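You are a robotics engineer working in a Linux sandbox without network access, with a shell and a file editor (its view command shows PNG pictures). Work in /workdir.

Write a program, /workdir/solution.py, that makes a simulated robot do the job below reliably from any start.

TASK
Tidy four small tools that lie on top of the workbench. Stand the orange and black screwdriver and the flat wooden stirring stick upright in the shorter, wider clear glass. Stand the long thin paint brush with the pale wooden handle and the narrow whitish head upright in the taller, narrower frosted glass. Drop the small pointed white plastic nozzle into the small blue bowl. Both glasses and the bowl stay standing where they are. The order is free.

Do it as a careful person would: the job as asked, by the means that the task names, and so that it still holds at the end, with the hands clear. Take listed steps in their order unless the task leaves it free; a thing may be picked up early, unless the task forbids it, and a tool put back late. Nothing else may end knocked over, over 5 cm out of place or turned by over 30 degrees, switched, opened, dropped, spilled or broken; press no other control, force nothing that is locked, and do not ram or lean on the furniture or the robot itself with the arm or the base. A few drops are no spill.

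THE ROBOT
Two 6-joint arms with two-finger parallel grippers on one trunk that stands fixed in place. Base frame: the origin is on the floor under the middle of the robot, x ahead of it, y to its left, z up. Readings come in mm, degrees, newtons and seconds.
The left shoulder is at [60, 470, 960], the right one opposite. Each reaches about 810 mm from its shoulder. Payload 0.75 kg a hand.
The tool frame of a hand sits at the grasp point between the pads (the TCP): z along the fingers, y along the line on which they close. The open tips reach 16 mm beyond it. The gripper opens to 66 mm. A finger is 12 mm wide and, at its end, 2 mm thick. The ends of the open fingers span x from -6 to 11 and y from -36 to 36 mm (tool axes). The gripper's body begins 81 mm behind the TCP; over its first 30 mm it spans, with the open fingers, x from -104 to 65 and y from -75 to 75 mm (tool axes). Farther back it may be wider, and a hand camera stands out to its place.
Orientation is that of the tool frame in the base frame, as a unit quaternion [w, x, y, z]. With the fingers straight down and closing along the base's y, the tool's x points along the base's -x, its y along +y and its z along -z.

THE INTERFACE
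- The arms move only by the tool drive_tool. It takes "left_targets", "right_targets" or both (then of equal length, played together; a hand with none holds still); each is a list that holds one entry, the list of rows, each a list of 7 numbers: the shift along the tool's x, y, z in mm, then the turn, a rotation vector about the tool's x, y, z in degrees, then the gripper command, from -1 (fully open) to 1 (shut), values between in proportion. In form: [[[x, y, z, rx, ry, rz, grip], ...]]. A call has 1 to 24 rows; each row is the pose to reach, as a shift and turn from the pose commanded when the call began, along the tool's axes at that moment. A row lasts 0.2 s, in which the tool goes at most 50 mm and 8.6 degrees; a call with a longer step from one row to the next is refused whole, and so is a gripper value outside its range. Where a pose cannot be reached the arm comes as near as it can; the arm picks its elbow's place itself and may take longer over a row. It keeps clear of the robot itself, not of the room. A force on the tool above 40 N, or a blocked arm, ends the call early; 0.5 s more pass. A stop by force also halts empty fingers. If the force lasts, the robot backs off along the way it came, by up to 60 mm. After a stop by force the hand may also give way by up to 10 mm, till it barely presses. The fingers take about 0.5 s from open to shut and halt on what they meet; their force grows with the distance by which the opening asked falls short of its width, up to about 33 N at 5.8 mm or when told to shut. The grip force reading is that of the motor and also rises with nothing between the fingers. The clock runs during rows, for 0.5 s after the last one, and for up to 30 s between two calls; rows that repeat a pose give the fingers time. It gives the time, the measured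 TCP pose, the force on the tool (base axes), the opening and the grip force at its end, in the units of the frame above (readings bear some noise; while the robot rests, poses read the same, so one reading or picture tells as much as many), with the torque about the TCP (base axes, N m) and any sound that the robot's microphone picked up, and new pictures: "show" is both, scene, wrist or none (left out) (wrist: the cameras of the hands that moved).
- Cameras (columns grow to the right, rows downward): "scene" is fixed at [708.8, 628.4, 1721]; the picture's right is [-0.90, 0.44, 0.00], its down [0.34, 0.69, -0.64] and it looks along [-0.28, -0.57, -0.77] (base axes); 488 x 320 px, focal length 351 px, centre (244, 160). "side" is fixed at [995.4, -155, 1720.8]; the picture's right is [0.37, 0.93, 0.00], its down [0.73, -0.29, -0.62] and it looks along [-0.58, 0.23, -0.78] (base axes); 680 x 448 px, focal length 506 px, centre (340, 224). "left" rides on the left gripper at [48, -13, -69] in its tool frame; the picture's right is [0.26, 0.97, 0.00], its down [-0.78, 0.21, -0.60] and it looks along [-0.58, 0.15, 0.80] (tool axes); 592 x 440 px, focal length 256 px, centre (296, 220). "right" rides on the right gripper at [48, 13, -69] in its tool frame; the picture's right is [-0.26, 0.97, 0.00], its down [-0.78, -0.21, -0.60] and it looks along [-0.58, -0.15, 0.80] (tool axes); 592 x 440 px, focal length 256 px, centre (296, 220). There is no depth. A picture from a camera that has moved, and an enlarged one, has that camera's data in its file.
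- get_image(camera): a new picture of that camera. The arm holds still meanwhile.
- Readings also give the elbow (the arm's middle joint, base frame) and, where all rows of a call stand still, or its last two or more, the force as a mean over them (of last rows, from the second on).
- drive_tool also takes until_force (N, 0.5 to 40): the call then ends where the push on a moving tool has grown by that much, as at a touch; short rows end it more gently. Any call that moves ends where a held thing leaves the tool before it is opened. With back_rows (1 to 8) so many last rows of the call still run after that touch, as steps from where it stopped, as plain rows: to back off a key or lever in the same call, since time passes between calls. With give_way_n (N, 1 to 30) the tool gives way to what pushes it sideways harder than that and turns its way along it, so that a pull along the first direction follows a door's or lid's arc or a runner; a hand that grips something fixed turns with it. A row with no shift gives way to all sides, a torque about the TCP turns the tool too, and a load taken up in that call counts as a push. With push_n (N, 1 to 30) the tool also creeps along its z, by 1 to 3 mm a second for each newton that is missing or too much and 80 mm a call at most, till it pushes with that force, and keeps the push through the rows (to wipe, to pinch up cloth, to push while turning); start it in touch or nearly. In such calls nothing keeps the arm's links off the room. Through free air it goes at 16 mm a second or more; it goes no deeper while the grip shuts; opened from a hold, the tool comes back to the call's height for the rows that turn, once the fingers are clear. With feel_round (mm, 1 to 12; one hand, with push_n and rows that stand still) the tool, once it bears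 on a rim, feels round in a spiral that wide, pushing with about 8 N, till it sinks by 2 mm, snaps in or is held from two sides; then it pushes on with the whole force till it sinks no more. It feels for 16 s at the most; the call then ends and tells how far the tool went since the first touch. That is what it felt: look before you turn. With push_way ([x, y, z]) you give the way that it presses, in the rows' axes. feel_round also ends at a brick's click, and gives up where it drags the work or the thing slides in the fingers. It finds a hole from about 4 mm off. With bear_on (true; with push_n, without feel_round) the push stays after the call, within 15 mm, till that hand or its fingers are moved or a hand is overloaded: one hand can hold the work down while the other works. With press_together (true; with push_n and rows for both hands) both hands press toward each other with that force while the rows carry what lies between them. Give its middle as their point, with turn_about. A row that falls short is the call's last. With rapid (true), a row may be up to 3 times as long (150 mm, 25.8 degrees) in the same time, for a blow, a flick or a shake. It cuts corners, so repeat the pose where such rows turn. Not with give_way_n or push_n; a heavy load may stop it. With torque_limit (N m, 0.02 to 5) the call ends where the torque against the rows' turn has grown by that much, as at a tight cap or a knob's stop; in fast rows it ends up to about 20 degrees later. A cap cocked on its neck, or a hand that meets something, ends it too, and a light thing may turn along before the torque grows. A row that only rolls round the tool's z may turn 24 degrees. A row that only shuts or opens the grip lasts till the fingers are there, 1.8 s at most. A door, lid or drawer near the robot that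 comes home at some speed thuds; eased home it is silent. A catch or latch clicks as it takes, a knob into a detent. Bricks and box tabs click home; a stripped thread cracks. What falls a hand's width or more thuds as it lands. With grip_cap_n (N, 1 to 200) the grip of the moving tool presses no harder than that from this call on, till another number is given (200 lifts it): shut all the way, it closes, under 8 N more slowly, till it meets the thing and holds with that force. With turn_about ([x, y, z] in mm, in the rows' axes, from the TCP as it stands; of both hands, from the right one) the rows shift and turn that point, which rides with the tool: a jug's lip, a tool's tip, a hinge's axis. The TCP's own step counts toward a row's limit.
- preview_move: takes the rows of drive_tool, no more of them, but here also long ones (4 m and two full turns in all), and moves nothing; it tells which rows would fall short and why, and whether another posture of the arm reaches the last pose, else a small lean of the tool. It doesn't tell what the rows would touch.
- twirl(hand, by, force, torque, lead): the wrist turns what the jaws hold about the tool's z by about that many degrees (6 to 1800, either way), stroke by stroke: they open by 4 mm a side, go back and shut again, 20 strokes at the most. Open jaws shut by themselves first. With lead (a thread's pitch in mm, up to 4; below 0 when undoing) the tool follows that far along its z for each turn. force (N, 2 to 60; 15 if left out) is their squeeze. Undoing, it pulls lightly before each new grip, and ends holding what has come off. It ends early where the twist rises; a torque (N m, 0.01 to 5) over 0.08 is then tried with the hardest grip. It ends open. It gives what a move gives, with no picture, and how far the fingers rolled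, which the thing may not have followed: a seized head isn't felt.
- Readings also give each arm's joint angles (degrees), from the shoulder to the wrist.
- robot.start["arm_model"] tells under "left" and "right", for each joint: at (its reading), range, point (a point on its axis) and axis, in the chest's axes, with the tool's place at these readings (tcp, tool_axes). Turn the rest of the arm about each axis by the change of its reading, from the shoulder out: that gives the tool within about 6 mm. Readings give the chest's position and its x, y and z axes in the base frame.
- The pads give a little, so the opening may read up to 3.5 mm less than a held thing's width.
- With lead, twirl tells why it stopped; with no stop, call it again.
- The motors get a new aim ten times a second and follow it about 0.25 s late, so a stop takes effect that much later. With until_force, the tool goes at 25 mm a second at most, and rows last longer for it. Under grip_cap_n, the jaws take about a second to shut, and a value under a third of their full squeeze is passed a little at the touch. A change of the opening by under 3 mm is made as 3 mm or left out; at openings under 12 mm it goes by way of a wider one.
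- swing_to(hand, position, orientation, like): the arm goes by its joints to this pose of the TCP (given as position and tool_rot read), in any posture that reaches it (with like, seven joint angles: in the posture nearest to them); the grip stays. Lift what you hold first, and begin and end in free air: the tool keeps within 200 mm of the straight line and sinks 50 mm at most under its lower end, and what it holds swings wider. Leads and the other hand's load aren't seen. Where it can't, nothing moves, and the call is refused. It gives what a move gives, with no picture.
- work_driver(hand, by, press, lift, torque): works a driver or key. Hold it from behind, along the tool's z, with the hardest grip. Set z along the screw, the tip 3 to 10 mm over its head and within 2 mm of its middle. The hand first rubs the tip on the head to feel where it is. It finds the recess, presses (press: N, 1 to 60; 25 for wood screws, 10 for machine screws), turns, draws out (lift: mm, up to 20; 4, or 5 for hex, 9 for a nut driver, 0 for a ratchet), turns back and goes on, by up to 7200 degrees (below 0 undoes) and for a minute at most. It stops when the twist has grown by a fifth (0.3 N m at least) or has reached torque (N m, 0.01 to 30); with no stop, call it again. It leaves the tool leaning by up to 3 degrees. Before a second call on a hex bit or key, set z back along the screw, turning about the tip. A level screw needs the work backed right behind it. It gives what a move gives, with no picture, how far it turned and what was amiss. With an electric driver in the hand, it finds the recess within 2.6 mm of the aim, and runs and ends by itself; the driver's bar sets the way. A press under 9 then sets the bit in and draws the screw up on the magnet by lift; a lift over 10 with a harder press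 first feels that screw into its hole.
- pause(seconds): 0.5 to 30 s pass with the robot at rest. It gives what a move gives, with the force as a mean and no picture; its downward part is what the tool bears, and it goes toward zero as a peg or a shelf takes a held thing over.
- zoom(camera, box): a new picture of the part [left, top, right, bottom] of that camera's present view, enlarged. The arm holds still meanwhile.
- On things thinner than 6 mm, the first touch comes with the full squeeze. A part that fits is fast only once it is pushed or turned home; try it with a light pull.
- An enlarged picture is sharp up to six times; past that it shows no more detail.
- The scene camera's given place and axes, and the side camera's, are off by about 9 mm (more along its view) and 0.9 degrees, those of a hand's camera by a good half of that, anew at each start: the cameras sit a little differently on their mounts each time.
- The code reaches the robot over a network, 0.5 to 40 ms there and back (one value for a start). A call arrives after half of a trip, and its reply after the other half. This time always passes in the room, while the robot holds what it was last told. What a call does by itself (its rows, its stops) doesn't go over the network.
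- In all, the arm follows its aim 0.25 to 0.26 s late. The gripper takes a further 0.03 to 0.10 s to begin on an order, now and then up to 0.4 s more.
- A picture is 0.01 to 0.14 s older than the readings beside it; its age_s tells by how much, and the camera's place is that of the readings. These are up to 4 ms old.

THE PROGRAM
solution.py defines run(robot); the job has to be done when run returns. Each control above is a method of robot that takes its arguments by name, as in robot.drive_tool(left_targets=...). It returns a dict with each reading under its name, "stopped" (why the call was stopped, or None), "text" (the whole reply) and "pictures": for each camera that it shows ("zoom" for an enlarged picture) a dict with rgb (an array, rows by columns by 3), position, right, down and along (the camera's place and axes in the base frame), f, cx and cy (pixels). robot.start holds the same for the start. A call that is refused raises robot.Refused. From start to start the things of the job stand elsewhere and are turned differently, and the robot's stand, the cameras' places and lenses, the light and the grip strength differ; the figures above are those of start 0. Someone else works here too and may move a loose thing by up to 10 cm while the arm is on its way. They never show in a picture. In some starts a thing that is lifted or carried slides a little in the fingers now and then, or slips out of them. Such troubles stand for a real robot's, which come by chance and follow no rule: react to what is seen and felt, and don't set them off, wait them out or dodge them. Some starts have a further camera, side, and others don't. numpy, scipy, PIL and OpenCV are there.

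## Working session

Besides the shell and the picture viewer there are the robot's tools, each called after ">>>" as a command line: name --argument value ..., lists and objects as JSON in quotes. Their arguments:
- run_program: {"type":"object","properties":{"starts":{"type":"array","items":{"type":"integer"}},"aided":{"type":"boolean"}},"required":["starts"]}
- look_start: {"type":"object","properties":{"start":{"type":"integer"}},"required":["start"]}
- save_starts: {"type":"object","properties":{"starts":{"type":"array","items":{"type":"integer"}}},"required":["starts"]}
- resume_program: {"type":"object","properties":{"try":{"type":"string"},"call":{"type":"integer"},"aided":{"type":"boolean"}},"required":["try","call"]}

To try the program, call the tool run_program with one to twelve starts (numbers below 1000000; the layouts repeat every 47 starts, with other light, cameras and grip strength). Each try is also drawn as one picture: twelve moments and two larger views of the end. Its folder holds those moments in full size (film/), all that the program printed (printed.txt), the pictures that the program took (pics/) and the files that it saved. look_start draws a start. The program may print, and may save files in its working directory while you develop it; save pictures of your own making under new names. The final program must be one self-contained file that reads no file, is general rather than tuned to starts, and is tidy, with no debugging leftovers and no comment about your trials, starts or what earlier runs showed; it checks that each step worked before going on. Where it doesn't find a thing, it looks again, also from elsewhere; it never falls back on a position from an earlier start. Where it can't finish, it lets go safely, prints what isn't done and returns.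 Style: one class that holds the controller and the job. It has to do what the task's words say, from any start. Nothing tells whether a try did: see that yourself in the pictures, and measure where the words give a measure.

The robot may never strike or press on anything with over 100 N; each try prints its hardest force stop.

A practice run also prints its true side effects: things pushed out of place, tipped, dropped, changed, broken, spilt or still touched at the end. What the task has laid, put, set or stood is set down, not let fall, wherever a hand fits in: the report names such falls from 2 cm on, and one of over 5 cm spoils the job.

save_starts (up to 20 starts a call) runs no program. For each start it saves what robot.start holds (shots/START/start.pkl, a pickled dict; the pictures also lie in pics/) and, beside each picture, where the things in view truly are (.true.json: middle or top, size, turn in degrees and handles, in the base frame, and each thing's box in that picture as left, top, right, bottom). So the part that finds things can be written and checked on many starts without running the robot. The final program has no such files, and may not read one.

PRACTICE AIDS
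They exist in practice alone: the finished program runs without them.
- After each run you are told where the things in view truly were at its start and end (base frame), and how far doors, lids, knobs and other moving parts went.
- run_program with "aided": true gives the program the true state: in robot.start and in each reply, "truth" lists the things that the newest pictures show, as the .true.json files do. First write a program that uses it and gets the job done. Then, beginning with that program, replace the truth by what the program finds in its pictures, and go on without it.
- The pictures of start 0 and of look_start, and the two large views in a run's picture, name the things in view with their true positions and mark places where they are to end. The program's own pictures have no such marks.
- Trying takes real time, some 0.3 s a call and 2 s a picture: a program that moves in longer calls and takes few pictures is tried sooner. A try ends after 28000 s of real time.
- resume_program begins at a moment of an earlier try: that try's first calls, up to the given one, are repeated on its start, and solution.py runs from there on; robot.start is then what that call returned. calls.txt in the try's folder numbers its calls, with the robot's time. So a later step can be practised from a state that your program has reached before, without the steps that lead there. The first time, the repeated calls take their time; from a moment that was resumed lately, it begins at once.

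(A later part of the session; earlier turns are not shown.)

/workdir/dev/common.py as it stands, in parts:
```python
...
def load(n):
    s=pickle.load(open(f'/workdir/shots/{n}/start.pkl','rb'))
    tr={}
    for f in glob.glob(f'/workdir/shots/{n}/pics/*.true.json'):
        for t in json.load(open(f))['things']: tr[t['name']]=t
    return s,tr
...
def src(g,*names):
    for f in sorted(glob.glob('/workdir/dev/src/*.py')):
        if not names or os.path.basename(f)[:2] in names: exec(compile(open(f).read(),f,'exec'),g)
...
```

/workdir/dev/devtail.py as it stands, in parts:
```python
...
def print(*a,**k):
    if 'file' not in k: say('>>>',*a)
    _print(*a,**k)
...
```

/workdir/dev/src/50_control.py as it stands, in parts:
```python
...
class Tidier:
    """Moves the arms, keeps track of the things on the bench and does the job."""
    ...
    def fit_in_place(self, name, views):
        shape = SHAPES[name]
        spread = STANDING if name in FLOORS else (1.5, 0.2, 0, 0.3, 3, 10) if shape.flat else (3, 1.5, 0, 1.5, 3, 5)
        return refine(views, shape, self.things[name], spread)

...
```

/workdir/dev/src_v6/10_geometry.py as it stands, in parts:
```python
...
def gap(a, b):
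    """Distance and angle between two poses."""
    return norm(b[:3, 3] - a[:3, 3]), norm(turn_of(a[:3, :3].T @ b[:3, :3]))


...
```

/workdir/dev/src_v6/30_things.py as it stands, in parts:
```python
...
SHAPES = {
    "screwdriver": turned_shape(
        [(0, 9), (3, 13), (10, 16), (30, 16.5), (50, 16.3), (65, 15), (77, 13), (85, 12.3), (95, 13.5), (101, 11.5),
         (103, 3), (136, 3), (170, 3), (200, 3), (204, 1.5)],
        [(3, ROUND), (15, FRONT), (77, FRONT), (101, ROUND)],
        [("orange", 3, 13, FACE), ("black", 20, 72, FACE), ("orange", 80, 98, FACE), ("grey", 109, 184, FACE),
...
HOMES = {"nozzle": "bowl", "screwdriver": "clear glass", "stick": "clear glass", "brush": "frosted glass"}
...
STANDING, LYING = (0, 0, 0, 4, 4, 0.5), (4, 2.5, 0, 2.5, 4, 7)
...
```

```bash
cd /workdir/dev; cat src/30_things.py
```

```text
# ---------------------------------------------------------------- the things, fitted to the pictures
# A thing's frame has its origin at the end that is to point down, and its z along the thing.

def line(start, end):
    return np.linspace(start, end, 13)[1::2]


def turned_shape(profile, rings, colours, glass=False):
    """A round body from (height, radius) pairs, arcs that show as edges, and stretches of one colour.

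    Its x is turned toward the camera, and angles count from there. The outline runs anticlockwise."""
    heights, radii = np.array(profile, float).T

    def surface(height, angle, beyond=0.0):
        return heading(angle) * (np.interp(height, heights, radii) + beyond)[..., None] + np.multiply.outer(height, UP)

    sides = [line(low, high) for low, high in zip(heights, heights[1:]) if high - low > 7]
    outline = [surface(side, 90.0) for side in sides] + [surface(side[::-1], -90.0) for side in sides]
    outline += [surface(height, line(a, b)) for height, ends in rings for a, b in zip(ends, ends[1:])]
    spots = [(colour, np.concatenate([surface(line(low, high), angle, *beyond) for angle in angles]))
             for colour, low, high, angles, *beyond in colours]
    return Record(heights=heights, radii=radii, length=heights[-1], flat=False, glass=glass,
                  outline=np.array(outline), spots=spots)


def flat_shape(length, width, thickness):
    """A wooden strip with its x across its faces."""
    x, y, cuts = thickness / 2, width / 2, np.linspace(0, length, 9)
    outline = [line((a, b, low), (a, b, high)) for low, high in zip(cuts, cuts[1:])
               for a, b in ((x, y), (x, -y), (-x, y))]
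    outline += [line((a, -y, end), (a, y, end)) for end in (0, length) for a in (x, -x)]
    spots = [("wood", np.concatenate([line((x, b, 0), (x, b, length)) for b in (-y / 2, y / 2)]))]
    return Record(heights=cuts, radii=np.full(len(cuts), y), length=length, flat=True, glass=False,
                  thickness=thickness, outline=np.array(outline), spots=spots)


def glass_shape(foot_radius, rim_radius, height):
    return turned_shape(np.linspace((0, foot_radius), (height, rim_radius), 6).tolist(),
                        [(4.0, (-80, -40, 0, 40, 80)), (height, (110, 180, 250))],
                        [("wood", 10, height - 10, (-40, 40))], glass=True)


FRONT, ROUND, FACE = (-70, 70), (-90, 90, 270), (-25, 25)
SHAPES = {
    "screwdriver": turned_shape(
        [(0, 9), (3, 13), (10, 16), (30, 16.5), (50, 16.3), (65, 15), (77, 13), (85, 12.3), (95, 13.5), (101, 11.5),
         (103, 3), (136, 3), (170, 3), (200, 3), (204, 1.5)],
        [(3, ROUND), (15, FRONT), (77, FRONT), (101, ROUND)],
        [("orange", 3, 13, FACE), ("black", 20, 72, FACE), ("orange", 80, 98, FACE), ("grey", 109, 184, FACE),
         ("black", 190, 202, FACE)]),
    "brush": turned_shape(
        [(0, 7), (4, 10.5), (26, 12), (48, 13), (74, 13), (100, 13), (124, 13), (126, 10), (160, 8), (190, 8.5),
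         (220, 9), (250, 7), (280, 4), (285, 2)],
        [(2, ROUND), (48, FRONT), (124, ROUND), (283, ROUND)],
        [("white", 4, 46, FACE), ("grey", 52, 120, FACE), ("wood", 130, 200, FACE), ("wood", 200, 280, FACE)]),
    "stick": flat_shape(280, 24, 5),
    "nozzle": turned_shape(
        [(0, 7.7), (13, 7.7), (34, 4.9), (56, 2)], [(0.0, ROUND)],
        [("white", 2, 26, FACE), ("white", 26, 52, FACE), ("other", 0, 56, (90,), 5), ("other", 0, 56, (-90,), 5),
         ("other", -16, -8, FACE)]),
    "clear glass": glass_shape(31, 36, 98),
    "frosted glass": glass_shape(28.5, 31.5, 115),
    "bowl": turned_shape([(0, 3), (1, 32), (7, 42), (14, 49), (21, 54), (28, 58), (35, 61), (42, 63), (44, 63)],
                         [(43.0, range(0, 361, 30))], [("blue", 15, 35, (130, 180, 230))]),
}
HOMES = {"nozzle": "bowl", "screwdriver": "clear glass", "stick": "clear glass", "brush": "frosted glass"}
FLOORS = {"bowl": 8.0, "clear glass": 15.0, "frosted glass": 9.0}  # inside, over the bench
WALL = 3.0  # of a glass


def middle_of(name, frames):
    return frames[..., :3, 3] + frames[..., :3, 2] * SHAPES[name].length / 2


def ramp(values, zero, one):
    return np.clip((values - zero) / (one - zero), 0, 1)


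def facing(shape, frames, eye):
    """The thing's frames, turned about its axis so that x and y point to the side of the eye."""
    axis = frames[:, :3, 2]
    towards = eye - frames[:, :3, 3]
    if not shape.flat:
        return pose(axes(axis, towards), frames[:, :3, 3])
    signs = np.where(np.einsum("ni,nij->nj", towards, frames[:, :3, :3]) < 0, -1.0, 1.0)
    signs[:, 2] = 1
    return pose(frames[:, :3, :3] * signs[:, None], frames[:, :3, 3])


def pixels_of(view, frames, points):
    """Pixels (frames, points, 2) of a thing's points in each of its frames."""
    local = placed((np.linalg.inv(view.frame) @ frames).astype(np.float32), points.astype(np.float32))
    return local[..., :2] * (view.f / np.maximum(local[..., 2:], 1)) + view.centre.astype(np.float32)


def tones(view):
    """The picture's shades relative to the bench's, and a fourth layer of ones that marks the picture's area."""
    if "tones" not in view.cache:
        off = shades(blur(view.rgb, 0.7)) - view.wood
        view.cache["tones"] = np.dstack([off, np.ones(off.shape[:2])]).astype(np.float32)
    return view.cache["tones"]


def edge_marks(view, shape, frames, reach):
    """For each piece of the outline: how steady a step the picture has across it, and how much of it shows."""
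    pieces = shape.outline.shape[:2]
    pixels = pixels_of(view, frames, shape.outline.reshape(-1, 3)).reshape(len(frames), *pieces, 2)
    run = np.gradient(pixels, axis=2)
    spacing = norm(run)[..., None] + 1e-6
    across = run[..., ::-1] * np.float32([reach, -reach]) / spacing
    one, other = lookup(tones(view), pixels + across), lookup(tones(view), pixels - across)
    steps = (one - other)[..., :3] * np.float32([1, 1.5, 2.5])
    step = steps.mean(2)
    steady = np.square(step).sum(-1) / (np.square(steps).sum(-1).mean(2) + 0.04 ** 2)
    shown = one[..., 3] * other[..., 3] * (np.maximum(one[..., 0], other[..., 0]) > -1.0)
    if shape.glass:  # a glass dims the wood behind it a little; before other things it hardly shows
        steady *= (step[..., 0] + np.minimum(step[..., 1], 0) < 0) * ramp(norm(step), 0.9, 0.5)
        shown *= 0.2 + 0.8 * likeness("wood", other)
    return steady, shown.mean(2) * np.minimum(spacing.mean((2, 3)) / 2, 1)


def likeness(colour, tone):
    """From 0 to 1, how well shades relative to the bench's agree with a colour."""
    light, yellow, red = tone[..., 0], tone[..., 1], tone[..., 2]
    if colour == "black":
        return ramp(light, -0.5, -0.9)
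    if colour == "orange":
        return ramp(red, 0.1, 0.22) * ramp(yellow, -0.1, 0.08) * ramp(light, -1.2, -0.8)
    if colour == "blue":
        return ramp(yellow, -0.3, -0.5) * ramp(red, -0.2, -0.35)
    if colour == "wood":
        return ramp(np.abs(yellow), 0.3, 0.15) * ramp(np.abs(red), 0.16, 0.09) * ramp(light, -1.0, -0.7)
    grey = ramp(yellow, -0.06, -0.18) * ramp(red, -0.3, -0.22) * ramp(light, -1.0, -0.7)
    white = grey * ramp(light, -0.5, 0.05)
    return {"grey": grey, "white": white, "other": 1 - white}[colour]


def unhidden(colour, tone):
    """Zero outside the picture and where it is as dark as the robot, unless the colour is dark itself."""
    return tone[..., 3] * (tone[..., 0] > {"black": -9, "blue": -1.2}.get(colour, -1.0))


def rate(views, shape, frames, reach):
    """How well the thing in each frame agrees with the views: as a sum, as a share of what could be, and
    about how many whole views of it there are."""
    score, most = np.zeros((2, len(frames)))
    middle = frames[:, :3, 3].mean(0)
    for view in views:
        turned = facing(shape, frames, view.frame[:3, 3])
        steady, shown = edge_marks(view, shape, turned, max(1.1, reach * view.f / norm(middle - view.frame[:3, 3])))
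        score += ((steady - 0.2) * shown).sum(1)
        most += 0.8 * shown.sum(1)
        for colour, points in shape.spots:
            tone = lookup(tones(view), pixels_of(view, turned, points))
            shown, usual = unhidden(colour, tone), 0.8 if colour in ("black", "wood", "other") else 0.4
            score += 3 * ((likeness(colour, tone) - usual) * shown).mean(1)
            most += 3 * (1 - usual) * shown.mean(1)
    return score, score / (most + 0.15 * len(shape.outline)), most / len(shape.outline)


def varied(frame, changes, pivot):
    """A frame turned about a point on its z and shifted, for each row of changes (degrees, mm) in its axes."""
    rotation = turn(changes[:, :3])
    return frame @ pose(rotation, changes[:, 3:] + pivot * (UP - rotation[..., 2]))


def refine(views, shape, frame, spread, pivot=None):
    """The best frame near this one; spread gives the likely turns and shifts in its axes, about a point on z."""
    pivot = shape.length / 2 if pivot is None else pivot
    random, spread = np.random.default_rng(0), np.array(spread, float)
    sway = spread * [shape.length / 200, shape.length / 200, 0.2, 1, 1, 0.3]  # how far the outline moves, mm
    mean, scatter = np.zeros(6), np.eye(6)
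    for count in [500, 250] + [120] * 14:
        x = np.vstack([mean, random.multivariate_normal(mean, scatter, count)])
        reach = np.clip(0.45 * np.sqrt(np.diag(scatter) @ sway ** 2), 0.9, 3.5)
        scores = rate(views, shape, varied(frame, x * spread, pivot), reach)[0] - 0.5 * np.square(x).sum(1)
        best = x[np.argsort(-scores)[:16]]
        mean, scatter = best.mean(0), 0.2 * scatter + 0.8 * (best - mean).T @ (best - mean) / len(best)
    frames = varied(frame, mean[None] * spread, pivot)
    score, quality, seen = rate(views, shape, frames, 1.2)
    return Record(frame=frames[0], score=score[0], quality=quality[0], seen=seen[0])


def best_apart(points, scores, distance, count):
    """Indices of the highest scores whose points keep a distance from each other."""
    scores, chosen = scores.copy(), []
    while len(chosen) < count and scores.max() > 0:
        chosen.append(np.argmax(scores))
        scores[norm(points - points[chosen[-1]]) < distance] = 0
    return np.array(chosen, int)


def grid(area, step, heights):
    (x0, x1), (y0, y1) = area
    return np.stack(np.meshgrid(np.arange(x0, x1, step), np.arange(y0, y1, step), heights), -1).reshape(-1, 3)


def colour_seeds(views, colour, points):
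    """Those of the points around which most of the views have this colour."""
    scores, around = np.zeros(len(points)), points[:, None] + 5 * heading(np.array([0.0, 120, 240]))
    for view in views:
        tone = lookup(tones(view), project(view, around)[0])
        scores += ((likeness(colour, tone) - 0.3) * unhidden(colour, tone)).sum(1)
    return points[best_apart(points, scores, 9, 60)]


def lying(points, anchors, slopes):
    """Frames in all directions that have one of the anchor heights of their axis at one of the points."""
    index, yaw, slope, anchor = (a.ravel() for a in np.meshgrid(
        np.arange(len(points)), np.arange(0.0, 360, 10), np.radians(slopes), anchors))
    axis = heading(yaw) * np.cos(slope)[:, None] + UP * np.sin(slope)[:, None]
    return pose(axes(axis, UP), points[index] - anchor[:, None] * axis)


def within(area, points, margin=0):
    return np.all((points[..., :2] > area[:, 0] + margin) & (points[..., :2] < area[:, 1] - margin), -1)


def strips(views, shape, height, area):
    """Frames of a flat strip on the bench, wherever the view from above has two such long edges."""
    side, size = 600, 2  # a square of cells, two millimetres each
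    middle = map_points(np.array(MAP_SHAPE) / 2, height + shape.thickness)
    cells = middle + size * (np.dstack([*np.mgrid[:side, :side], np.zeros((side, side))]) - [side / 2, side / 2, 0])
    total = np.zeros((side, side, 4), np.float32)
    for view in views:
        pixels, depth = project(view, cells)
        tone = lookup(tones(view), pixels)
        weight = cv2.erode(likeness("wood", tone) * tone[..., 3], np.ones((3, 3))) / (1 + (depth / view.f) ** 2)
        total += tone * blur(weight.astype(np.float32), 1.5)[..., None] * (weight > 0)[..., None]
    layers = np.float32([total[..., 0] / (total[..., 3] + 1e-6), within(area, cells, 2 * shape.radii[0])])
    frames, scores, offset = [], [], round(shape.radii[0] / size)
    for yaw in np.arange(0, 180, 1.5):
        matrix = cv2.getRotationMatrix2D((side / 2, side / 2), -yaw, 1)
        light, allowed = (cv2.warpAffine(layer, matrix, (side, side)) for layer in layers)
        step = cv2.Sobel(light, -1, 1, 0, ksize=1)
        steady = cv2.blur(step, (1, 17)) ** 2 / (cv2.blur(step * step, (1, 17)) + 0.04 ** 2)
        both = np.sqrt(np.roll(steady, offset, 1) * np.roll(steady, -offset, 1))
        score = cv2.blur(both, (1, round(shape.length / size))) * allowed
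        for _ in range(3):
            row, column = np.unravel_index(np.argmax(score), score.shape)
            y, x = size * (cv2.invertAffineTransform(matrix) @ [column, row, 1] - side / 2)
            centre = middle + [x, y, -shape.thickness / 2]
            frames.append(pose(axes(heading(yaw), UP), centre - heading(yaw) * shape.length / 2))
            scores.append(score[row, column])
            score[:, max(column - offset, 0):column + offset] = 0
    frames = np.array(frames)
    bare, covered = wood_votes(views, placed(frames, np.outer(shape.heights, UP)), -0.45)
    return frames[best_apart(np.arange(len(frames))[:, None], scores * np.mean(bare > covered, 1) ** 2, 1, 25)]


WORK_AREA = np.array([[160.0, 860], [-380, 700]])
CLUTTER_HEIGHT = 60  # of the tools that lie about
SEEDS = {  # colour, heights of its middle over the bench, where it lies along the thing, slopes of the thing
    "screwdriver": ("orange", [15], [9, 90], [-2.7]),
    "brush": ("grey", [16, 28, 42], [24, 85], [0, 7, 14]),
    "nozzle": ("white", [8], [14, 30], [0]),
}
STANDING, LYING = (0, 0, 0, 4, 4, 0.5), (4, 2.5, 0, 2.5, 4, 7)


def search(views, name, height, area):
    """Fits of a thing that lies or stands anywhere in an area of the bench, the best first."""
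    shape, spread = SHAPES[name], STANDING
    if name == "stick":
        frames, spread = strips(views, shape, height, area), (1.5, 0.3, 0, 0.7, 2.5, 15)
    elif name in SEEDS:
        colour, heights, anchors, slopes = SEEDS[name]
        points = colour_seeds(views, colour, grid(area, 4, height + np.array(heights)))
        frames, spread = lying(points, anchors, slopes), LYING
    else:
        frames = pose(np.eye(3), grid(area, 5, [height]))
    return best_fits(views, shape, frames, spread)


def merit(fit):
    return fit.score * max(fit.quality, 0) ** 3


def certainty(views, shape, fit):
    """A fit's quality, less for few views and for soft shading that would fit a little to the side as well."""
    shifts = 7 * heading(np.array([90.0, 270, 0, 180] if shape.glass else [90.0, 270]))
    aside = rate(views, shape, fit.frame @ pose(np.eye(3), shifts), 1.2)[1].mean()
    return fit.quality - 0.5 * aside - 0.25 / max(fit.seen, 0.1)


def best_fits(views, shape, frames, spread, reach=2.5):
    """Fits from the most promising of many frames, the best first."""
    if len(frames) == 0:
        return []
    parts = np.array_split(frames, len(frames) // 2000 + 1)
    scores = np.concatenate([np.prod(np.maximum(rate(views, shape, part, reach)[:2], 0), 0) for part in parts])
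    ends = np.hstack([frames[:, :3, 3], frames[:, :3, 3] + shape.length * frames[:, :3, 2]])
    fits = [refine(views, shape, frames[i], spread) for i in best_apart(ends, scores + 1e-9, 25, 4)]
    return sorted(fits, key=merit, reverse=True)


def search_around(views, shape, frame, spread, pivot):
    """Like refine, for a thing that may be so far off that a single fit would catch on a wrong edge."""
    frames = varied(frame, np.random.default_rng(0).standard_normal((6000, 6)) * spread, pivot)
    return best_fits(views, shape, frames, np.minimum(spread, [2, 2, 8, 4, 4, 8]), reach=4)[0]


def squared(frame):
    """The nearest frame, in the tool's, that lies midway between the fingers and along their faces."""
    return pose(axes(frame[:3, 2] * [1, 0, 1], frame[:3, 0] * [1, 0, 1]), frame[:3, 3] * [1, 0, 1])


def fit_held(views, name, tool, frame, play):
    """The fit of a thing that was at this frame in the tool's and may have slid; the tool may be off by play."""
    shape, pivot, frame = SHAPES[name], np.linalg.inv(frame)[2, 3], tool @ frame
    if name == "nozzle":  # the fingers hide most of it
        return refine(views, shape, frame, (0, 0, 0, 4, 2, 4))
    fit = refine(views, shape, frame, (1.5, 3, 2 * shape.flat, 3, 3, 3), pivot)
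    for doubtful, swing, slide in ((0.5, 5, 10), (0.43, 30, 25)):
        if fit.quality < doubtful:
            spread = (1.5 + play / 6, swing, (2 + play / 6) * shape.flat, 5 + play / 2, 2.5 + play, slide)
            other = search_around(views, shape, frame, spread, pivot)
            fit = other if other.score > fit.score + 3 else fit
    return fit


def search_inside(views, name, holder):
    """The best fit of a thing that stands or lies in its glass or bowl."""
    shape, random, count = SHAPES[name], np.random.default_rng(0), 6000
    way = heading(random.uniform(0, 360, count))
    spot = holder[:3, 3] + UP * FLOORS[HOMES[name]] + heading(random.uniform(0, 360, count)) * 22 * np.sqrt(
        random.random((count, 1)))
    if name == "nozzle":
        frames, spread = pose(axes(way, UP), spot + UP * 10 - way * 22), (10, 8, 0, 3, 4, 4)
    else:
        axis = UP + way * random.uniform(0, 0.6, (count, 1))
        frames = pose(axes(axis, way + random.normal(0, 0.3, (count, 3))), spot)
        spread = (3, 3, 20 * shape.flat, 5, 5, 3)
    return best_fits(views, shape, frames, spread)[0]


def skin(shape):
    """Points about six millimetres apart on a thing's surface."""
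    if shape.flat:
        return np.array([(0, y, z) for y in np.linspace(-1, 1, 5) * shape.radii[0]
                         for z in np.arange(0, shape.length + 1, 5)])
    profile = np.column_stack([shape.heights, shape.radii])
    run = np.concatenate([[0], np.cumsum(norm(np.diff(profile, axis=0)))])
    marks = np.linspace(0, run[-1], int(run[-1] / 6) + 2)
    return np.concatenate([heading(np.linspace(0, 360, int(radius) + 4)) * radius + UP * height for height, radius
                           in zip(np.interp(marks, run, shape.heights), np.interp(marks, run, shape.radii))])


def wood_votes(views, points, darkest):
    """In how many views each point lies before bare wood, and in how many before something else."""
    bare, covered = np.zeros((2,) + points.shape[:-1])
    for view in views:
        tone = lookup(tones(view), project(view, points)[0])
        shown = unhidden("wood" if view.name in HANDS else "black", tone)
        wood = likeness("wood", tone) * ramp(tone[..., 0], darkest, 0.6 * darkest)
        bare, covered = bare + shown * wood, covered + shown * (1 - wood)
    return bare, covered


def bench_area(views, height):
    """The ranges of x and y that the bench's top takes up within the work area."""
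    xs, ys = (np.arange(low, high, 4) for low, high in WORK_AREA)
    bare, covered = wood_votes(views, grid(WORK_AREA, 4, [height]).reshape(len(ys), len(xs), 3), -0.45)
    share = bare / (bare + covered + 0.01)
    along_x, along_y = (np.cumsum(np.percentile(share, 70, axis) - 0.85) for axis in (0, 1))
    return np.array([[xs[np.argmin(along_x[:60])], xs[-1]], [ys[np.argmin(along_y[:60])], ys[-1]]])


def clutter(views, height, area, known):
    """Points of the other things on the bench: most views show no bare wood through them."""
    levels = np.arange(20, CLUTTER_HEIGHT + 1, 10)
    cells = grid(area, 6, height + levels).reshape(len(np.arange(*area[1], 6)), -1, len(levels), 3)
    bare, covered = wood_votes(views, cells, -0.9)
    unknown = within(area, cells, 15) & (cKDTree(known[:, :2]).query(cells[..., :2])[0] > 8)
    solid = unknown & (covered > 2 * bare + 0.5)
    solid = cv2.morphologyEx(np.cumprod(solid, 2).astype(np.uint8), cv2.MORPH_OPEN, np.ones((3, 3)))
    return cells[solid > 0]
```

```bash
cd /workdir/dev; cat devtail.py | cut -c1-260; cat common.py; cat t_mc.py; cat t_mcsum.py
```

```text
# ================================================================ DEV recorder
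import pickle, time, traceback, os
TN={'screwdriver':'cross screwdriver','brush':'sash brush','stick':'stirring stick','nozzle':'cartridge nozzle','clear glass':'drinking glass','frosted glass':'frosted glass','bowl':'small bowl'}
np.set_printoptions(precision=1,suppress=True,linewidth=200)
class Dev:
    log=open('dev.log','w'); csv=open('force.txt','w'); calls=0; truth={}; me=None; n=0; t=0; depth=0
    NOSIDE=False; FAKE=False; TIGHT=False; kept=set()
def say(*a): print(f'[{Dev.calls} t{Dev.t:.0f} c{time.process_time():.0f}]',*a,file=Dev.log,flush=True)
_print=print
def print(*a,**k):
    if 'file' not in k: say('>>>',*a)
    _print(*a,**k)
class Spy:
    def __init__(s,r):
        s.r=r; s.start=dict(r.start); s.Refused=r.Refused; s.note(r.start)
        if Dev.NOSIDE: s.start['pictures']={k:v for k,v in s.start['pictures'].items() if k!='side'}
    def note(s,o):
        for t in o.get('truth') or []: Dev.truth[t['name']]=t
        Dev.t=o.get('t',Dev.t)
    def __getattr__(s,n):
        def f(**k):
            Dev.calls+=1; o=getattr(s.r,n)(**k); s.note(o)
            if n=='drive_tool':
                h='left' if 'left_targets' in k else 'right'; _print(Dev.calls,h,*o[h+'_joint angles'],*o[h+'_force'],int(bool(o['stopped'])),file=Dev.csv,flush=True)
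            return o
        return f
def tr(name):
    t=Dev.truth.get(TN[name]); return f"true {t['centre']} tilt {t['tilt']} z {t['foot_top_z']}" if t else ''
def mid(name,F): return (F[:3,3]+F[:3,2]*SHAPES[name].length/2)
def er(name,F):
    t=Dev.truth.get(TN[name]); return (mid(name,F)-t['centre']).round(0) if t else ''
def shot(tag,views,items):
    ims=[]
    for v in views[:6]:
        P=[pixels_of(v,facing(SHAPES[k],F[None],v.frame[:3,3]),SHAPES[k].outline.reshape(-1,3))[0] for k,F in items]
        px=np.concatenate(P); lo,hi=px.min(0),px.max(0); c=(lo+hi)/2; s=360/(max(hi-lo)*1.3+20)
        M=np.array([[s,0,180-s*c[0]],[0,s,180-s*c[1]]],float); im=cv2.warpAffine(v.rgb.clip(0,255).astype(np.uint8),M,(360,360),flags=cv2.INTER_AREA)
        for p in px@M[:,:2].T+M[:,2]:
            if 0<=p.min() and p.max()<359: im[int(p[1]+.5),int(p[0]+.5)]=(255,0,255)
        ims.append(im)
    Dev.n+=1
    if ims: cv2.imwrite(f'v{Dev.n:03d}_{tag}.jpg',np.hstack(ims)[...,::-1],[1,92])
    return Dev.n
def keep(tag,obj):
    def clean(o):
        if isinstance(o,list): return [clean(x) for x in o]
        if isinstance(o,Record) and hasattr(o,'rgb'): return Record(**{**vars(o),'cache':{}})
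        return o
    pickle.dump({k:clean(v) for k,v in obj.items()},open(f'k{Dev.n:03d}_{tag}.pkl','wb'))
_refine=refine; FITS=[]
def refine(*a,**k):
    f=_refine(*a,**k); FITS.append(f); return f
def fits(): return ' '.join(f'q{f.quality:.2f}/s{f.seen:.1f}' for f in FITS[-6:])
def wrap(name):
    def deco(after):
        old=getattr(Tidier,name)
        def new(self,*a,**k): return after(self,lambda: old(self,*a,**k),*a,**k)
        setattr(Tidier,name,new)
    return deco
@wrap('find')
def _(s,go,name,views):
    FITS.clear(); r=go(); n=''
    if not r or name in s.done: n=shot('find_'+name[:5],views,[(name,s.things[name])] if name in s.things else [(name,FITS[0].frame)] if FITS else [])
    if not r or (name in s.handled and name not in Dev.kept): keep('find',dict(views=views,name=name,things=s.things,height=s.height,area=s.area,truth=Dev.truth)); Dev.kept.add(name) if name in s.done else 0
    say('find',name,r,'done' if name in s.done else '',n,fits(),'err '+str(er(name,s.things[name])) if r else '','tilt %.0f'%np.degrees(np.arccos(s.things[name][2,2])) if r else '',tr(name)); return r
@wrap('has_moved')
def _(s,go,name,views):
    FITS.clear(); F=s.things[name]; r=go(); n=shot('moved_'+name[:5],views,[(name,FITS[-1].frame)]) if r or name in HOMES else ''
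    if r: keep('moved',dict(views=views,name=name,frame=F))
    say('  has_moved',name,r,n,fits(),mid(name,FITS[-1].frame)-mid(name,F),len(views)); return r
@wrap('refit_load')
def _(s,go,hand,views):
    FITS.clear(); L=s.arms[hand].load; F=s.held(hand); pv=np.linalg.inv(L.frame)[2,3]
    try: r=None; r=go(); return r
    finally:
        W=s.held(hand); n=shot('load',views,[(L.name,W)]); keep('load',dict(views=views,name=L.name,frame=F,pivot=pv,truth=Dev.truth))
        d=np.linalg.inv(F)@W
        say('  load',r,n,''.join(v.name[1] for v in views),'q',' '.join('%.2f'%f.quality for f in FITS[:1]+sorted(FITS[1:],key=merit)[-1:]),'d',d[:3,3].round(0),turn_of(d[:3,:3]).round(0),'foot',(W[:3,3]-s.things[HOMES[L.name]][:3,3]).round(0),'err',er(L.name,
@wrap('aligned_views')
def _(s,go,hand):
    r=go(); E=s.arms[hand].error; say('  align',hand,bool(r),'err',turn_of(E[:3,:3]),E[:3,3]); return r
@wrap('plan')
def _(s,go,name):
    r=go()
    say('plan',name,(r.hand,round(r.cost,1),'at',r.grip[:3,3],'z',r.grip[:3,2].round(2).tolist(),'x',r.grip[:3,0].round(1).tolist(),s.is_pinned(name),r.slide) if r else None); return r
@wrap('settle')
def _(s,go,hand,**k):
    c=Dev.calls; T0=s.tool(hand); go(); a=s.arms[hand]; T=s.tool(hand); G=forward(a,a.aim)[0]
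    say('  settle',hand,Dev.calls-c,T0[:3,3]-G[:3,3],T[:3,3]-G[:3,3],'%.1f'%gap(T,G)[1],'F',np.array(s.state[hand+'_force']),'trim',a.trim)
@wrap('travel')
def _(s,go,hand,tool):
    c=Dev.calls; go()
    if Dev.calls>c: say('  travel',hand,tool[:3,3],'q',s.arms[hand].aim,'free %.0f'%Dev.free)
_route=route
def route(*a):
    r=_route(*a); Dev.free=r[1]; return r
@wrap('grip')
def _(s,go,hand,opening,**k):
    go(); a=s.arms[hand]; say('  grip',hand,opening,'->',s.width(hand),s.state[hand+'_finger_force'],'tcp',(s.tool(hand)@a.error)[:3,3])
@wrap('pick')
def _(s,go,plan): say('PICK',plan.name); go()
@wrap('put')
def _(s,go,hand):
    say('PUT')
    if Dev.FAKE:
        home=HOMES[s.arms[hand].load.name]; r=np.random.default_rng(Dev.calls); d=heading(r.uniform(0,360))*r.uniform(25,100)
        for k in [home]+s.inside(home): s.things[k]=shifted(s.things[k],d)
        say('FAKE',home,d)
    go()
@wrap('survey')
def _(s,go):
    r=go(); say('survey',len(r),s.height,s.fixed,[(a.mount-a.given_mount)[:3,3] for a in s.arms.values()]); keep('survey',dict(views=r,height=s.height)); return r
def run(robot):
    if Dev.TIGHT: GRIPS['nozzle']=[(28,(32,),(30,45),(-30,30,-15,15),-3)]; GRIPS['stick'][1]=(42,(268,),(50,40),(0,),-12)
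    try: Tidier(Spy(robot)).run()
    except BaseException: say(traceback.format_exc()); raise
    finally: say('END')
import pickle, json, glob, os, numpy as np, cv2
def load(n):
    s=pickle.load(open(f'/workdir/shots/{n}/start.pkl','rb'))
    tr={}
    for f in glob.glob(f'/workdir/shots/{n}/pics/*.true.json'):
        for t in json.load(open(f))['things']: tr[t['name']]=t
    return s,tr
def sheet(ims,cols,path,scale=1):
    h=max(i.shape[0] for i in ims); w=max(i.shape[1] for i in ims)
    rows=(len(ims)+cols-1)//cols
    S=np.zeros((rows*h,cols*w,3),np.uint8)
    for k,i in enumerate(ims):
        if i.ndim==2: i=np.dstack([i]*3)
        S[k//cols*h:k//cols*h+i.shape[0],k%cols*w:k%cols*w+i.shape[1]]=i
    if scale!=1: S=cv2.resize(S,None,fx=scale,fy=scale,interpolation=cv2.INTER_CUBIC if scale>1 else cv2.INTER_AREA)
    cv2.imwrite(path,S[...,::-1])
np.set_printoptions(precision=1,suppress=True,linewidth=220)
def src(g,*names):
    for f in sorted(glob.glob('/workdir/dev/src/*.py')):
        if not names or os.path.basename(f)[:2] in names: exec(compile(open(f).read(),f,'exec'),g)
def survey(n): return pickle.load(open(f'/workdir/runs/009_start{n}/survey.pkl','rb'))
TN={'screwdriver':'cross screwdriver','brush':'sash brush','stick':'stirring stick','nozzle':'cartridge nozzle','clear glass':'drinking glass','frosted glass':'frosted glass','bowl':'small bowl'}
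def true_frames(truth,g):
    T={t['name']:t for t in truth}; out={}
    for k,n in TN.items():
        if n not in T: continue
        t=T[n]; c=np.array(t['centre']); L=g['SHAPES'][k].length; h=g['heading'](np.array(float(t['yaw']))); UP=g['UP']
        if k=='screwdriver': z=g['unit'](h-.047*UP); c=c+[0,0,-3.5]
        elif k=='brush':
            e=np.radians(90-t['tilt']); z=g['heading'](np.array(t['yaw']-90.))*np.cos(e)+UP*np.sin(e)
        elif k in('stick','nozzle'): z=h; c=c+[0,0,.5]
        else: z=UP
        out[k]=g['pose'](g['axes'](z,UP if z is not UP else np.array([1.,0,0])),c-z*L/2)
    return out
def reg(n): return pickle.load(open(f'/tmp/reg{n}.pkl','rb'))
def overlay(g,view,shape,frame,size=200,span=None):
    F=g['facing'](shape,frame[None],view.frame[:3,3]); px=g['pixels_of'](view,F,shape.outline.reshape(-1,3))[0]
    lo,hi=px.min(0),px.max(0); c=(lo+hi)/2; s=size/(span or (max(hi-lo)*1.25+10))
    if not np.isfinite(s) or not g['inside'](view,c,-30): return np.zeros((size,size,3),np.uint8)
    M=np.array([[s,0,size/2-s*c[0]],[0,s,size/2-s*c[1]]],np.float64)
    im=cv2.warpAffine(view.rgb.clip(0,255).astype(np.uint8),M,(size,size),flags=cv2.INTER_CUBIC)
    for p in px@M[:,:2].T+M[:,2]:
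        x,y=np.round(p).astype(int)
        if 0<=x<size and 0<=y<size: im[y,x]=(255,0,255)
    return im
"""planner Monte-Carlo: one tool moved by up to 100 mm when its turn has come. usage: t_mc.py PART COUNT ; cases cached in /tmp/mcPART.pkl"""
import sys,glob,time
from common import *
src(globals())
class R: start=load(15)[0]
def make(S):
    T=Tidier(R); vars(T).update(S); T.things=dict(S['things']); T.found=set(T.things); T.done=set(S.get('done',()))
    for h in HANDS: T.arms[h].aim=inverse(T.arms[h],pose(axes(-UP,-heading(0.0)),PARKED[h]))
    return T
def put(T,p):
    L=Record(name=p.name,frame=np.linalg.inv(p.grip),opening=p.opening); c,rest=T.placing(p.hand,L,T.rooms(p.hand,p.name),T.rests_of(p.name)); T.things[p.name]=rest; T.done.add(p.name); return c
if __name__=='__main__':
    out=[]; rng=np.random.default_rng(int(sys.argv[1]))
    for f in sorted(glob.glob('states/*.pkl'))[int(sys.argv[1])%2::2]:
        T=make(pickle.load(open(f,'rb')))
        while (p:=T.next_plan()):
            n=p.name; others=cKDTree(np.concatenate([T.clutter,T.clutter*[1,1,0]+UP*(T.height+8)]+[T.skin_of(k) for k in T.things if k!=n])); got=0
            for _ in range(300):
                F=T.things[n]; m=middle_of(n,F); Rz=turn(UP*rng.normal(0,10)); F=pose(Rz@F[:3,:3],m+Rz@(F[:3,3]-m)+heading(rng.uniform(0,360))*rng.uniform(30,100))
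                if n=='brush': z=unit(F[:3,2]*[1,1,0]); F=pose(axes(z,UP),middle_of(n,F)*[1,1,0]+UP*(T.height+13)-z*142)
                pts=placed(F,skin(SHAPES[n])); d=others.query(pts)[0].min()
                if not 4<d<25 or within(T.area,pts).mean()<.9: continue
                S=dict(height=T.height,area=T.area,clutter=T.clutter,things={**T.things,n:F},done=set(T.done)); q=make(S).plan(n)
                out.append(dict(S=S,name=n,gap=d,file=f,cost=q.cost if q else np.inf,slide=q.slide if q else None)); got+=1
                if got>=int(sys.argv[2]): break
            put(T,p)
    pickle.dump(out,open(f'/tmp/mc{sys.argv[1]}.pkl','wb'))
import pickle,glob,numpy as np
r=sum((pickle.load(open(f,'rb')) for f in sorted(glob.glob('/tmp/mc?.pkl'))),[])
for n in('nozzle','screwdriver','stick','brush'):
    x=[c for c in r if c['name']==n]; c=np.array([k['cost'] for k in x])
    print(n,len(x),'none',np.isinf(c).sum(),'>25',(np.isfinite(c)&(c>25)).sum(),'12-25',((c>12)&(c<=25)).sum(),'slides',sum(k['slide'] is not None and k['slide'].any() for k in x),'gaps of none',sorted(round(k['gap']) for k in x if np.isinf(k['cost'])))
```

```bash
cd /workdir/dev; cat > t_mv.py <<'E'
import glob,sys,re
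from common import *
src(globals())
import __main__
for f in sorted(glob.glob('../runs/0*/k*_moved.pkl')):
    if '023_start1182' in f and int(f.split('/k')[1][:3])>46: continue
    try: d=pickle.load(open(f,'rb'))
    except Exception as e: print(f,e); continue
    n=d['name']; sh=SHAPES[n]; F=d['frame']; V=d['views']
    sp=STANDING if n not in HOMES else None
    class S: things={n:F}
    T=Tidier.__new__(Tidier); T.things={n:F}; T.done=set(); T.found=set()
    a=T.fit_in_place(n,V); s=f'{f[8:]:36s} {n:14s} all q{a.quality:.2f} s{a.seen:.1f} gap {gap(F,a.frame)[0]:.0f}/{gap(F,a.frame)[1]:.0f} |'
    for v in V:
        b=T.fit_in_place(n,[v]); s+=f' {v.name} q{b.quality:.2f} s{b.seen:.1f} g{max(gap(F,b.frame)):.0f}'
    print(s)
E
sed -n 268,277p src/50_control.py; OMP_NUM_THREADS=1 python t_mv.py
```

```text
        if name == "nozzle" and np.any(norm(self.clutter[:, :2] - middle[:2]) < 10):
            return True
        return any(norm(self.skin_of(other) - middle).min() < 10 for other in self.found & set(HOMES))

    def fit_in_place(self, name, views):
        shape = SHAPES[name]
        spread = STANDING if name in FLOORS else (1.5, 0.2, 0, 0.3, 3, 10) if shape.flat else (3, 1.5, 0, 1.5, 3, 5)
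        return refine(views, shape, self.things[name], spread)

    def unblocked(self, name, views):
010_start4/k004_moved.pkl            stick          all q-0.04 s1.9 gap 5/1 | right q0.04 s0.5 g2 side q-0.07 s0.7 g3 scene q0.03 s0.7 g6
010_start4/k023_moved.pkl            stick          all q0.52 s1.6 gap 13/0 | right q0.52 s0.8 g11 side q0.10 s0.1 g1 scene q0.62 s0.7 g1
011_start4/k021_moved.pkl            nozzle         all q0.49 s3.8 gap 1/0 | right q0.84 s1.5 g0 side q0.11 s1.4 g5 scene q0.71 s0.9 g1
012_start4/k003_moved.pkl            nozzle         all q-0.01 s3.6 gap 5/1 | right q0.02 s1.5 g5 side q-0.02 s0.8 g1 scene q-0.02 s1.4 g3
013_start2/k003_moved.pkl            nozzle         all q-0.00 s3.8 gap 5/0 | right q-0.11 s1.5 g1 side q0.07 s1.2 g5 scene q0.05 s1.0 g4
013_start3/k004_moved.pkl            nozzle         all q-0.03 s4.0 gap 3/0 | right q0.02 s1.5 g2 scene q-0.03 s1.3 g2 side q-0.01 s1.3 g1
013_start6/k019_moved.pkl            stick          all q0.01 s2.1 gap 11/1 | left q-0.09 s0.7 g1 side q0.06 s0.7 g5 scene q-0.02 s0.7 g6
013_start9/k048_moved.pkl            clear glass    all q0.33 s1.4 gap 1/0 | right q0.25 s0.2 g2 scene q0.13 s0.5 g1 side q0.48 s0.8 g3
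013_start9/k052_moved.pkl            clear glass    all q0.32 s1.4 gap 1/0 | right q0.29 s0.2 g2 scene q0.11 s0.5 g1 side q0.47 s0.8 g2
014_start15/k012_moved.pkl           frosted glass  all q0.39 s0.7 gap 0/0 | left q0.00 s0.0 g0 scene q0.39 s0.7 g0
014_start15/k017_moved.pkl           frosted glass  all q0.39 s0.7 gap 0/0 | left q0.00 s0.0 g0 scene q0.39 s0.7 g0
014_start15/k023_moved.pkl           frosted glass  all q0.29 s1.4 gap 5/0 | scene q0.40 s0.7 g3 right q0.26 s0.7 g6
014_start15/k033_moved.pkl           screwdriver    all q-0.32 s1.9 gap 6/2 | left q-0.33 s1.0 g5 scene q-0.26 s0.9 g5
015_start23/k031_moved.pkl           stick          all q0.28 s1.5 gap 13/0 | left q0.35 s0.7 g7 scene q0.19 s0.8 g8
015_start25/k011_moved.pkl           screwdriver    all q-0.31 s1.6 gap 8/2 | left q-0.33 s0.7 g2 scene q-0.29 s0.9 g7
015_start63/k003_moved.pkl           nozzle         all q-0.04 s2.9 gap 2/2 | right q-0.03 s1.5 g2 scene q-0.04 s1.4 g1
015_start68/k031_moved.pkl           stick          all q-0.03 s0.9 gap 4/0 | right q-0.02 s0.6 g3 scene q-0.03 s0.3 g1
016_start28/k021_moved.pkl           stick          all q-0.02 s2.2 gap 10/0 | right q-0.09 s0.6 g1 side q0.04 s0.8 g5 scene q-0.00 s0.8 g5
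016_start35/k020_moved.pkl           stick          all q-0.06 s2.0 gap 5/1 | left q-0.11 s0.6 g2 scene q0.00 s0.7 g4 side q-0.04 s0.6 g7
017_start75/k011_moved.pkl           screwdriver    all q-0.24 s2.9 gap 10/4 | left q-0.16 s1.0 g7 side q-0.27 s1.0 g2 scene q-0.12 s0.8 g8
018_start104/k005_moved.pkl          bowl           all q-0.09 s1.7 gap 1/0 | scene q-0.08 s1.0 g1 left q-0.07 s0.8 g1
018_start104/k015_moved.pkl          clear glass    all q0.02 s1.6 gap 7/0 | scene q-0.02 s0.8 g4 right q0.15 s0.8 g7
018_start104/k026_moved.pkl          clear glass    all q-0.02 s1.3 gap 4/0 | scene q-0.06 s0.8 g3 right q0.03 s0.5 g4
018_start104/k042_moved.pkl          frosted glass  all q0.07 s1.6 gap 4/0 | scene q0.16 s0.8 g3 right q-0.02 s0.8 g2
018_start108/k006_moved.pkl          bowl           all q0.06 s1.4 gap 3/0 | scene q0.08 s0.9 g3 left q0.05 s0.5 g3
018_start108/k015_moved.pkl          clear glass    all q-0.04 s1.5 gap 5/0 | scene q-0.02 s0.8 g5 right q-0.05 s0.8 g3
018_start108/k025_moved.pkl          clear glass    all q-0.04 s1.1 gap 2/0 | scene q-0.02 s0.7 g3 right q-0.04 s0.4 g2
018_start108/k039_moved.pkl          frosted glass  all q-0.03 s1.3 gap 2/0 | scene q-0.12 s0.8 g1 right q0.10 s0.5 g2
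018_start95/k006_moved.pkl           bowl           all q-0.03 s1.6 gap 3/0 | scene q-0.05 s0.9 g3 left q0.02 s0.7 g2
018_start95/k014_moved.pkl           frosted glass  all q-0.10 s1.3 gap 4/0 | scene q-0.03 s0.7 g4 right q-0.15 s0.6 g1
018_start95/k026_moved.pkl           clear glass    all q0.06 s1.6 gap 5/0 | scene q0.11 s0.8 g5 right q0.03 s0.8 g3
018_start95/k038_moved.pkl           clear glass    all q0.11 s1.6 gap 7/0 | scene q0.08 s0.8 g4 right q0.06 s0.8 g3
018_start99/k005_moved.pkl           bowl           all q-0.09 s1.8 gap 3/0 | scene q-0.08 s0.9 g1 left q-0.07 s0.9 g3
018_start99/k014_moved.pkl           clear glass    all q-0.07 s1.4 gap 3/0 | scene q-0.08 s0.7 g1 right q-0.02 s0.7 g3
018_start99/k024_moved.pkl           clear glass    all q-0.06 s1.4 gap 2/0 | scene q-0.02 s0.7 g3 right q-0.07 s0.8 g1
018_start99/k037_moved.pkl           frosted glass  all q0.12 s1.6 gap 10/0 | scene q0.08 s0.7 g7 right q0.05 s0.8 g6
019_start951/k015_moved.pkl          screwdriver    all q0.23 s1.8 gap 4/0 | left q0.68 s1.0 g3 scene q-0.16 s0.9 g10
020_start956/k021_moved.pkl          stick          all q0.39 s1.4 gap 10/0 | left q0.59 s0.7 g10 scene q0.05 s0.7 g5
023_start1182/k034_moved.pkl         nozzle         all q0.48 s3.3 gap 3/1 | right q0.85 s1.5 g1 scene q0.40 s0.6 g3 side q0.07 s1.2 g3
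023_start1182/k038_moved.pkl         nozzle         all q0.44 s3.2 gap 1/1 | right q0.84 s1.5 g1 scene q0.29 s0.8 g2 side q0.03 s1.3 g5
023_start1182/k042_moved.pkl         nozzle         all q0.47 s3.3 gap 2/0 | right q0.85 s1.5 g1 scene q0.38 s0.6 g2 side q0.11 s1.3 g4
023_start1182/k046_moved.pkl         nozzle         all q0.47 s3.0 gap 1/1 | right q0.85 s1.5 g1 scene q0.29 s0.7 g1 side q-0.08 s0.9 g2
```

```bash
cd /workdir; grep -n "has_moved screwdriver True" -B6 -A22 runs/019_start951/dev.log | cut -c1-200 | grep -v "travel\|align"; ls runs/019_start951/v015*
```

```text
104-[112 t156 c44]   settle left 1 [ 1.4 -0.8  4.8] [ 0.2 -0.7  0.8] 0.4 F [ 2.  -2.1  6.8] trim [ 0.   0.2  0.4  0.1 -0.2 -0.1]
106-[114 t156 c45]   has_moved frosted glass False  q0.20/s0.9 [-0.4  0.9  0.1] 2
107-[114 t156 c45]   has_moved stick False 13 q0.64/s1.2 [-2.6  0.2  0. ] 2
108-[114 t156 c45]   has_moved brush False 14 q0.62/s1.5 [-0.7 -0.1 -0.5] 2
109:[114 t156 c45]   has_moved screwdriver True 15 q0.23/s1.8 [ 3.5 -1.5 -0.1] 2
110-[114 t156 c45] >>> the screwdriver has been moved
111-[115 t158 c45]   grip left 81.0 -> 66.0 0.1 tcp [363.7 154.  982.5]
117-[130 t168 c46] find bowl True   q0.79/s1.5 err [-5.  3.  1.] tilt 0 true [721.0, -174.0, 902.0] tilt 0 z [880.0, 924.0]
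118-[130 t168 c46] find frosted glass True   q0.40/s1.6 err [0. 1. 0.] tilt 0 true [524.0, 272.0, 938.0] tilt 0 z [880.0, 995.0]
119-[130 t168 c47] find clear glass True   q0.57/s1.9 err [-1.  2.  1.] tilt 0 true [475.0, 14.0, 929.0] tilt 0 z [880.0, 978.0]
120-[130 t168 c47] find brush True   q0.70/s1.6 err [1. 2. 1.] tilt 76 true [459.0, 310.0, 922.0] tilt 75 z [871.0, 973.0]
121-[130 t168 c48] find screwdriver True   q0.72/s2.4 q0.72/s2.4 q0.72/s2.4 q0.39/s2.3 err [-0.  4. -4.] tilt 93 true [505.0, 112.0, 895.0] tilt 0 z [880.0, 911.0]
122-[130 t168 c48] find stick True   q0.67/s2.0 err [-0.  1.  1.] tilt 90 true [520.0, -60.0, 882.0] tilt 0 z [880.0, 885.0]
123-[130 t168 c48] find nozzle True done 16 q0.77/s2.4 err [-0. -2.  5.] tilt 89 true [708.0, -174.0, 891.0] tilt 60 z [879.0, 904.0]
126-[132 t175 c49] plan screwdriver ('left', np.float64(0.9), 'at', array([  9.4,   0. , 124.4]), 'z', [-0.94, -0.0, -0.34], 'x', [-0.3, 0.0, 0.9], False)
127-[132 t175 c49] plan stick ('right', np.float64(1.6), 'at', array([ 14.8,   0. , 228.6]), 'z', [-0.87, -0.0, -0.5], 'x', [-0.5, 0.0, 0.9], False)
128-[132 t175 c49] plan brush ('left', np.float64(1.1), 'at', array([  0.,   0., 150.]), 'z', [-0.87, -0.0, -0.5], 'x', [-0.5, 0.0, 0.9], False)
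129-[132 t175 c49] PICK brush
131-[135 t181 c49]   settle left 1 [-1.3  0.4  2.4] [-0.7 -1.3 -0.2] 0.2 F [-16.5   3.5  -6.7] trim [ 0.3  0.4 -0.2 -0.3  0.1  0.3]
runs/019_start951/v015_moved_screw.jpg
```

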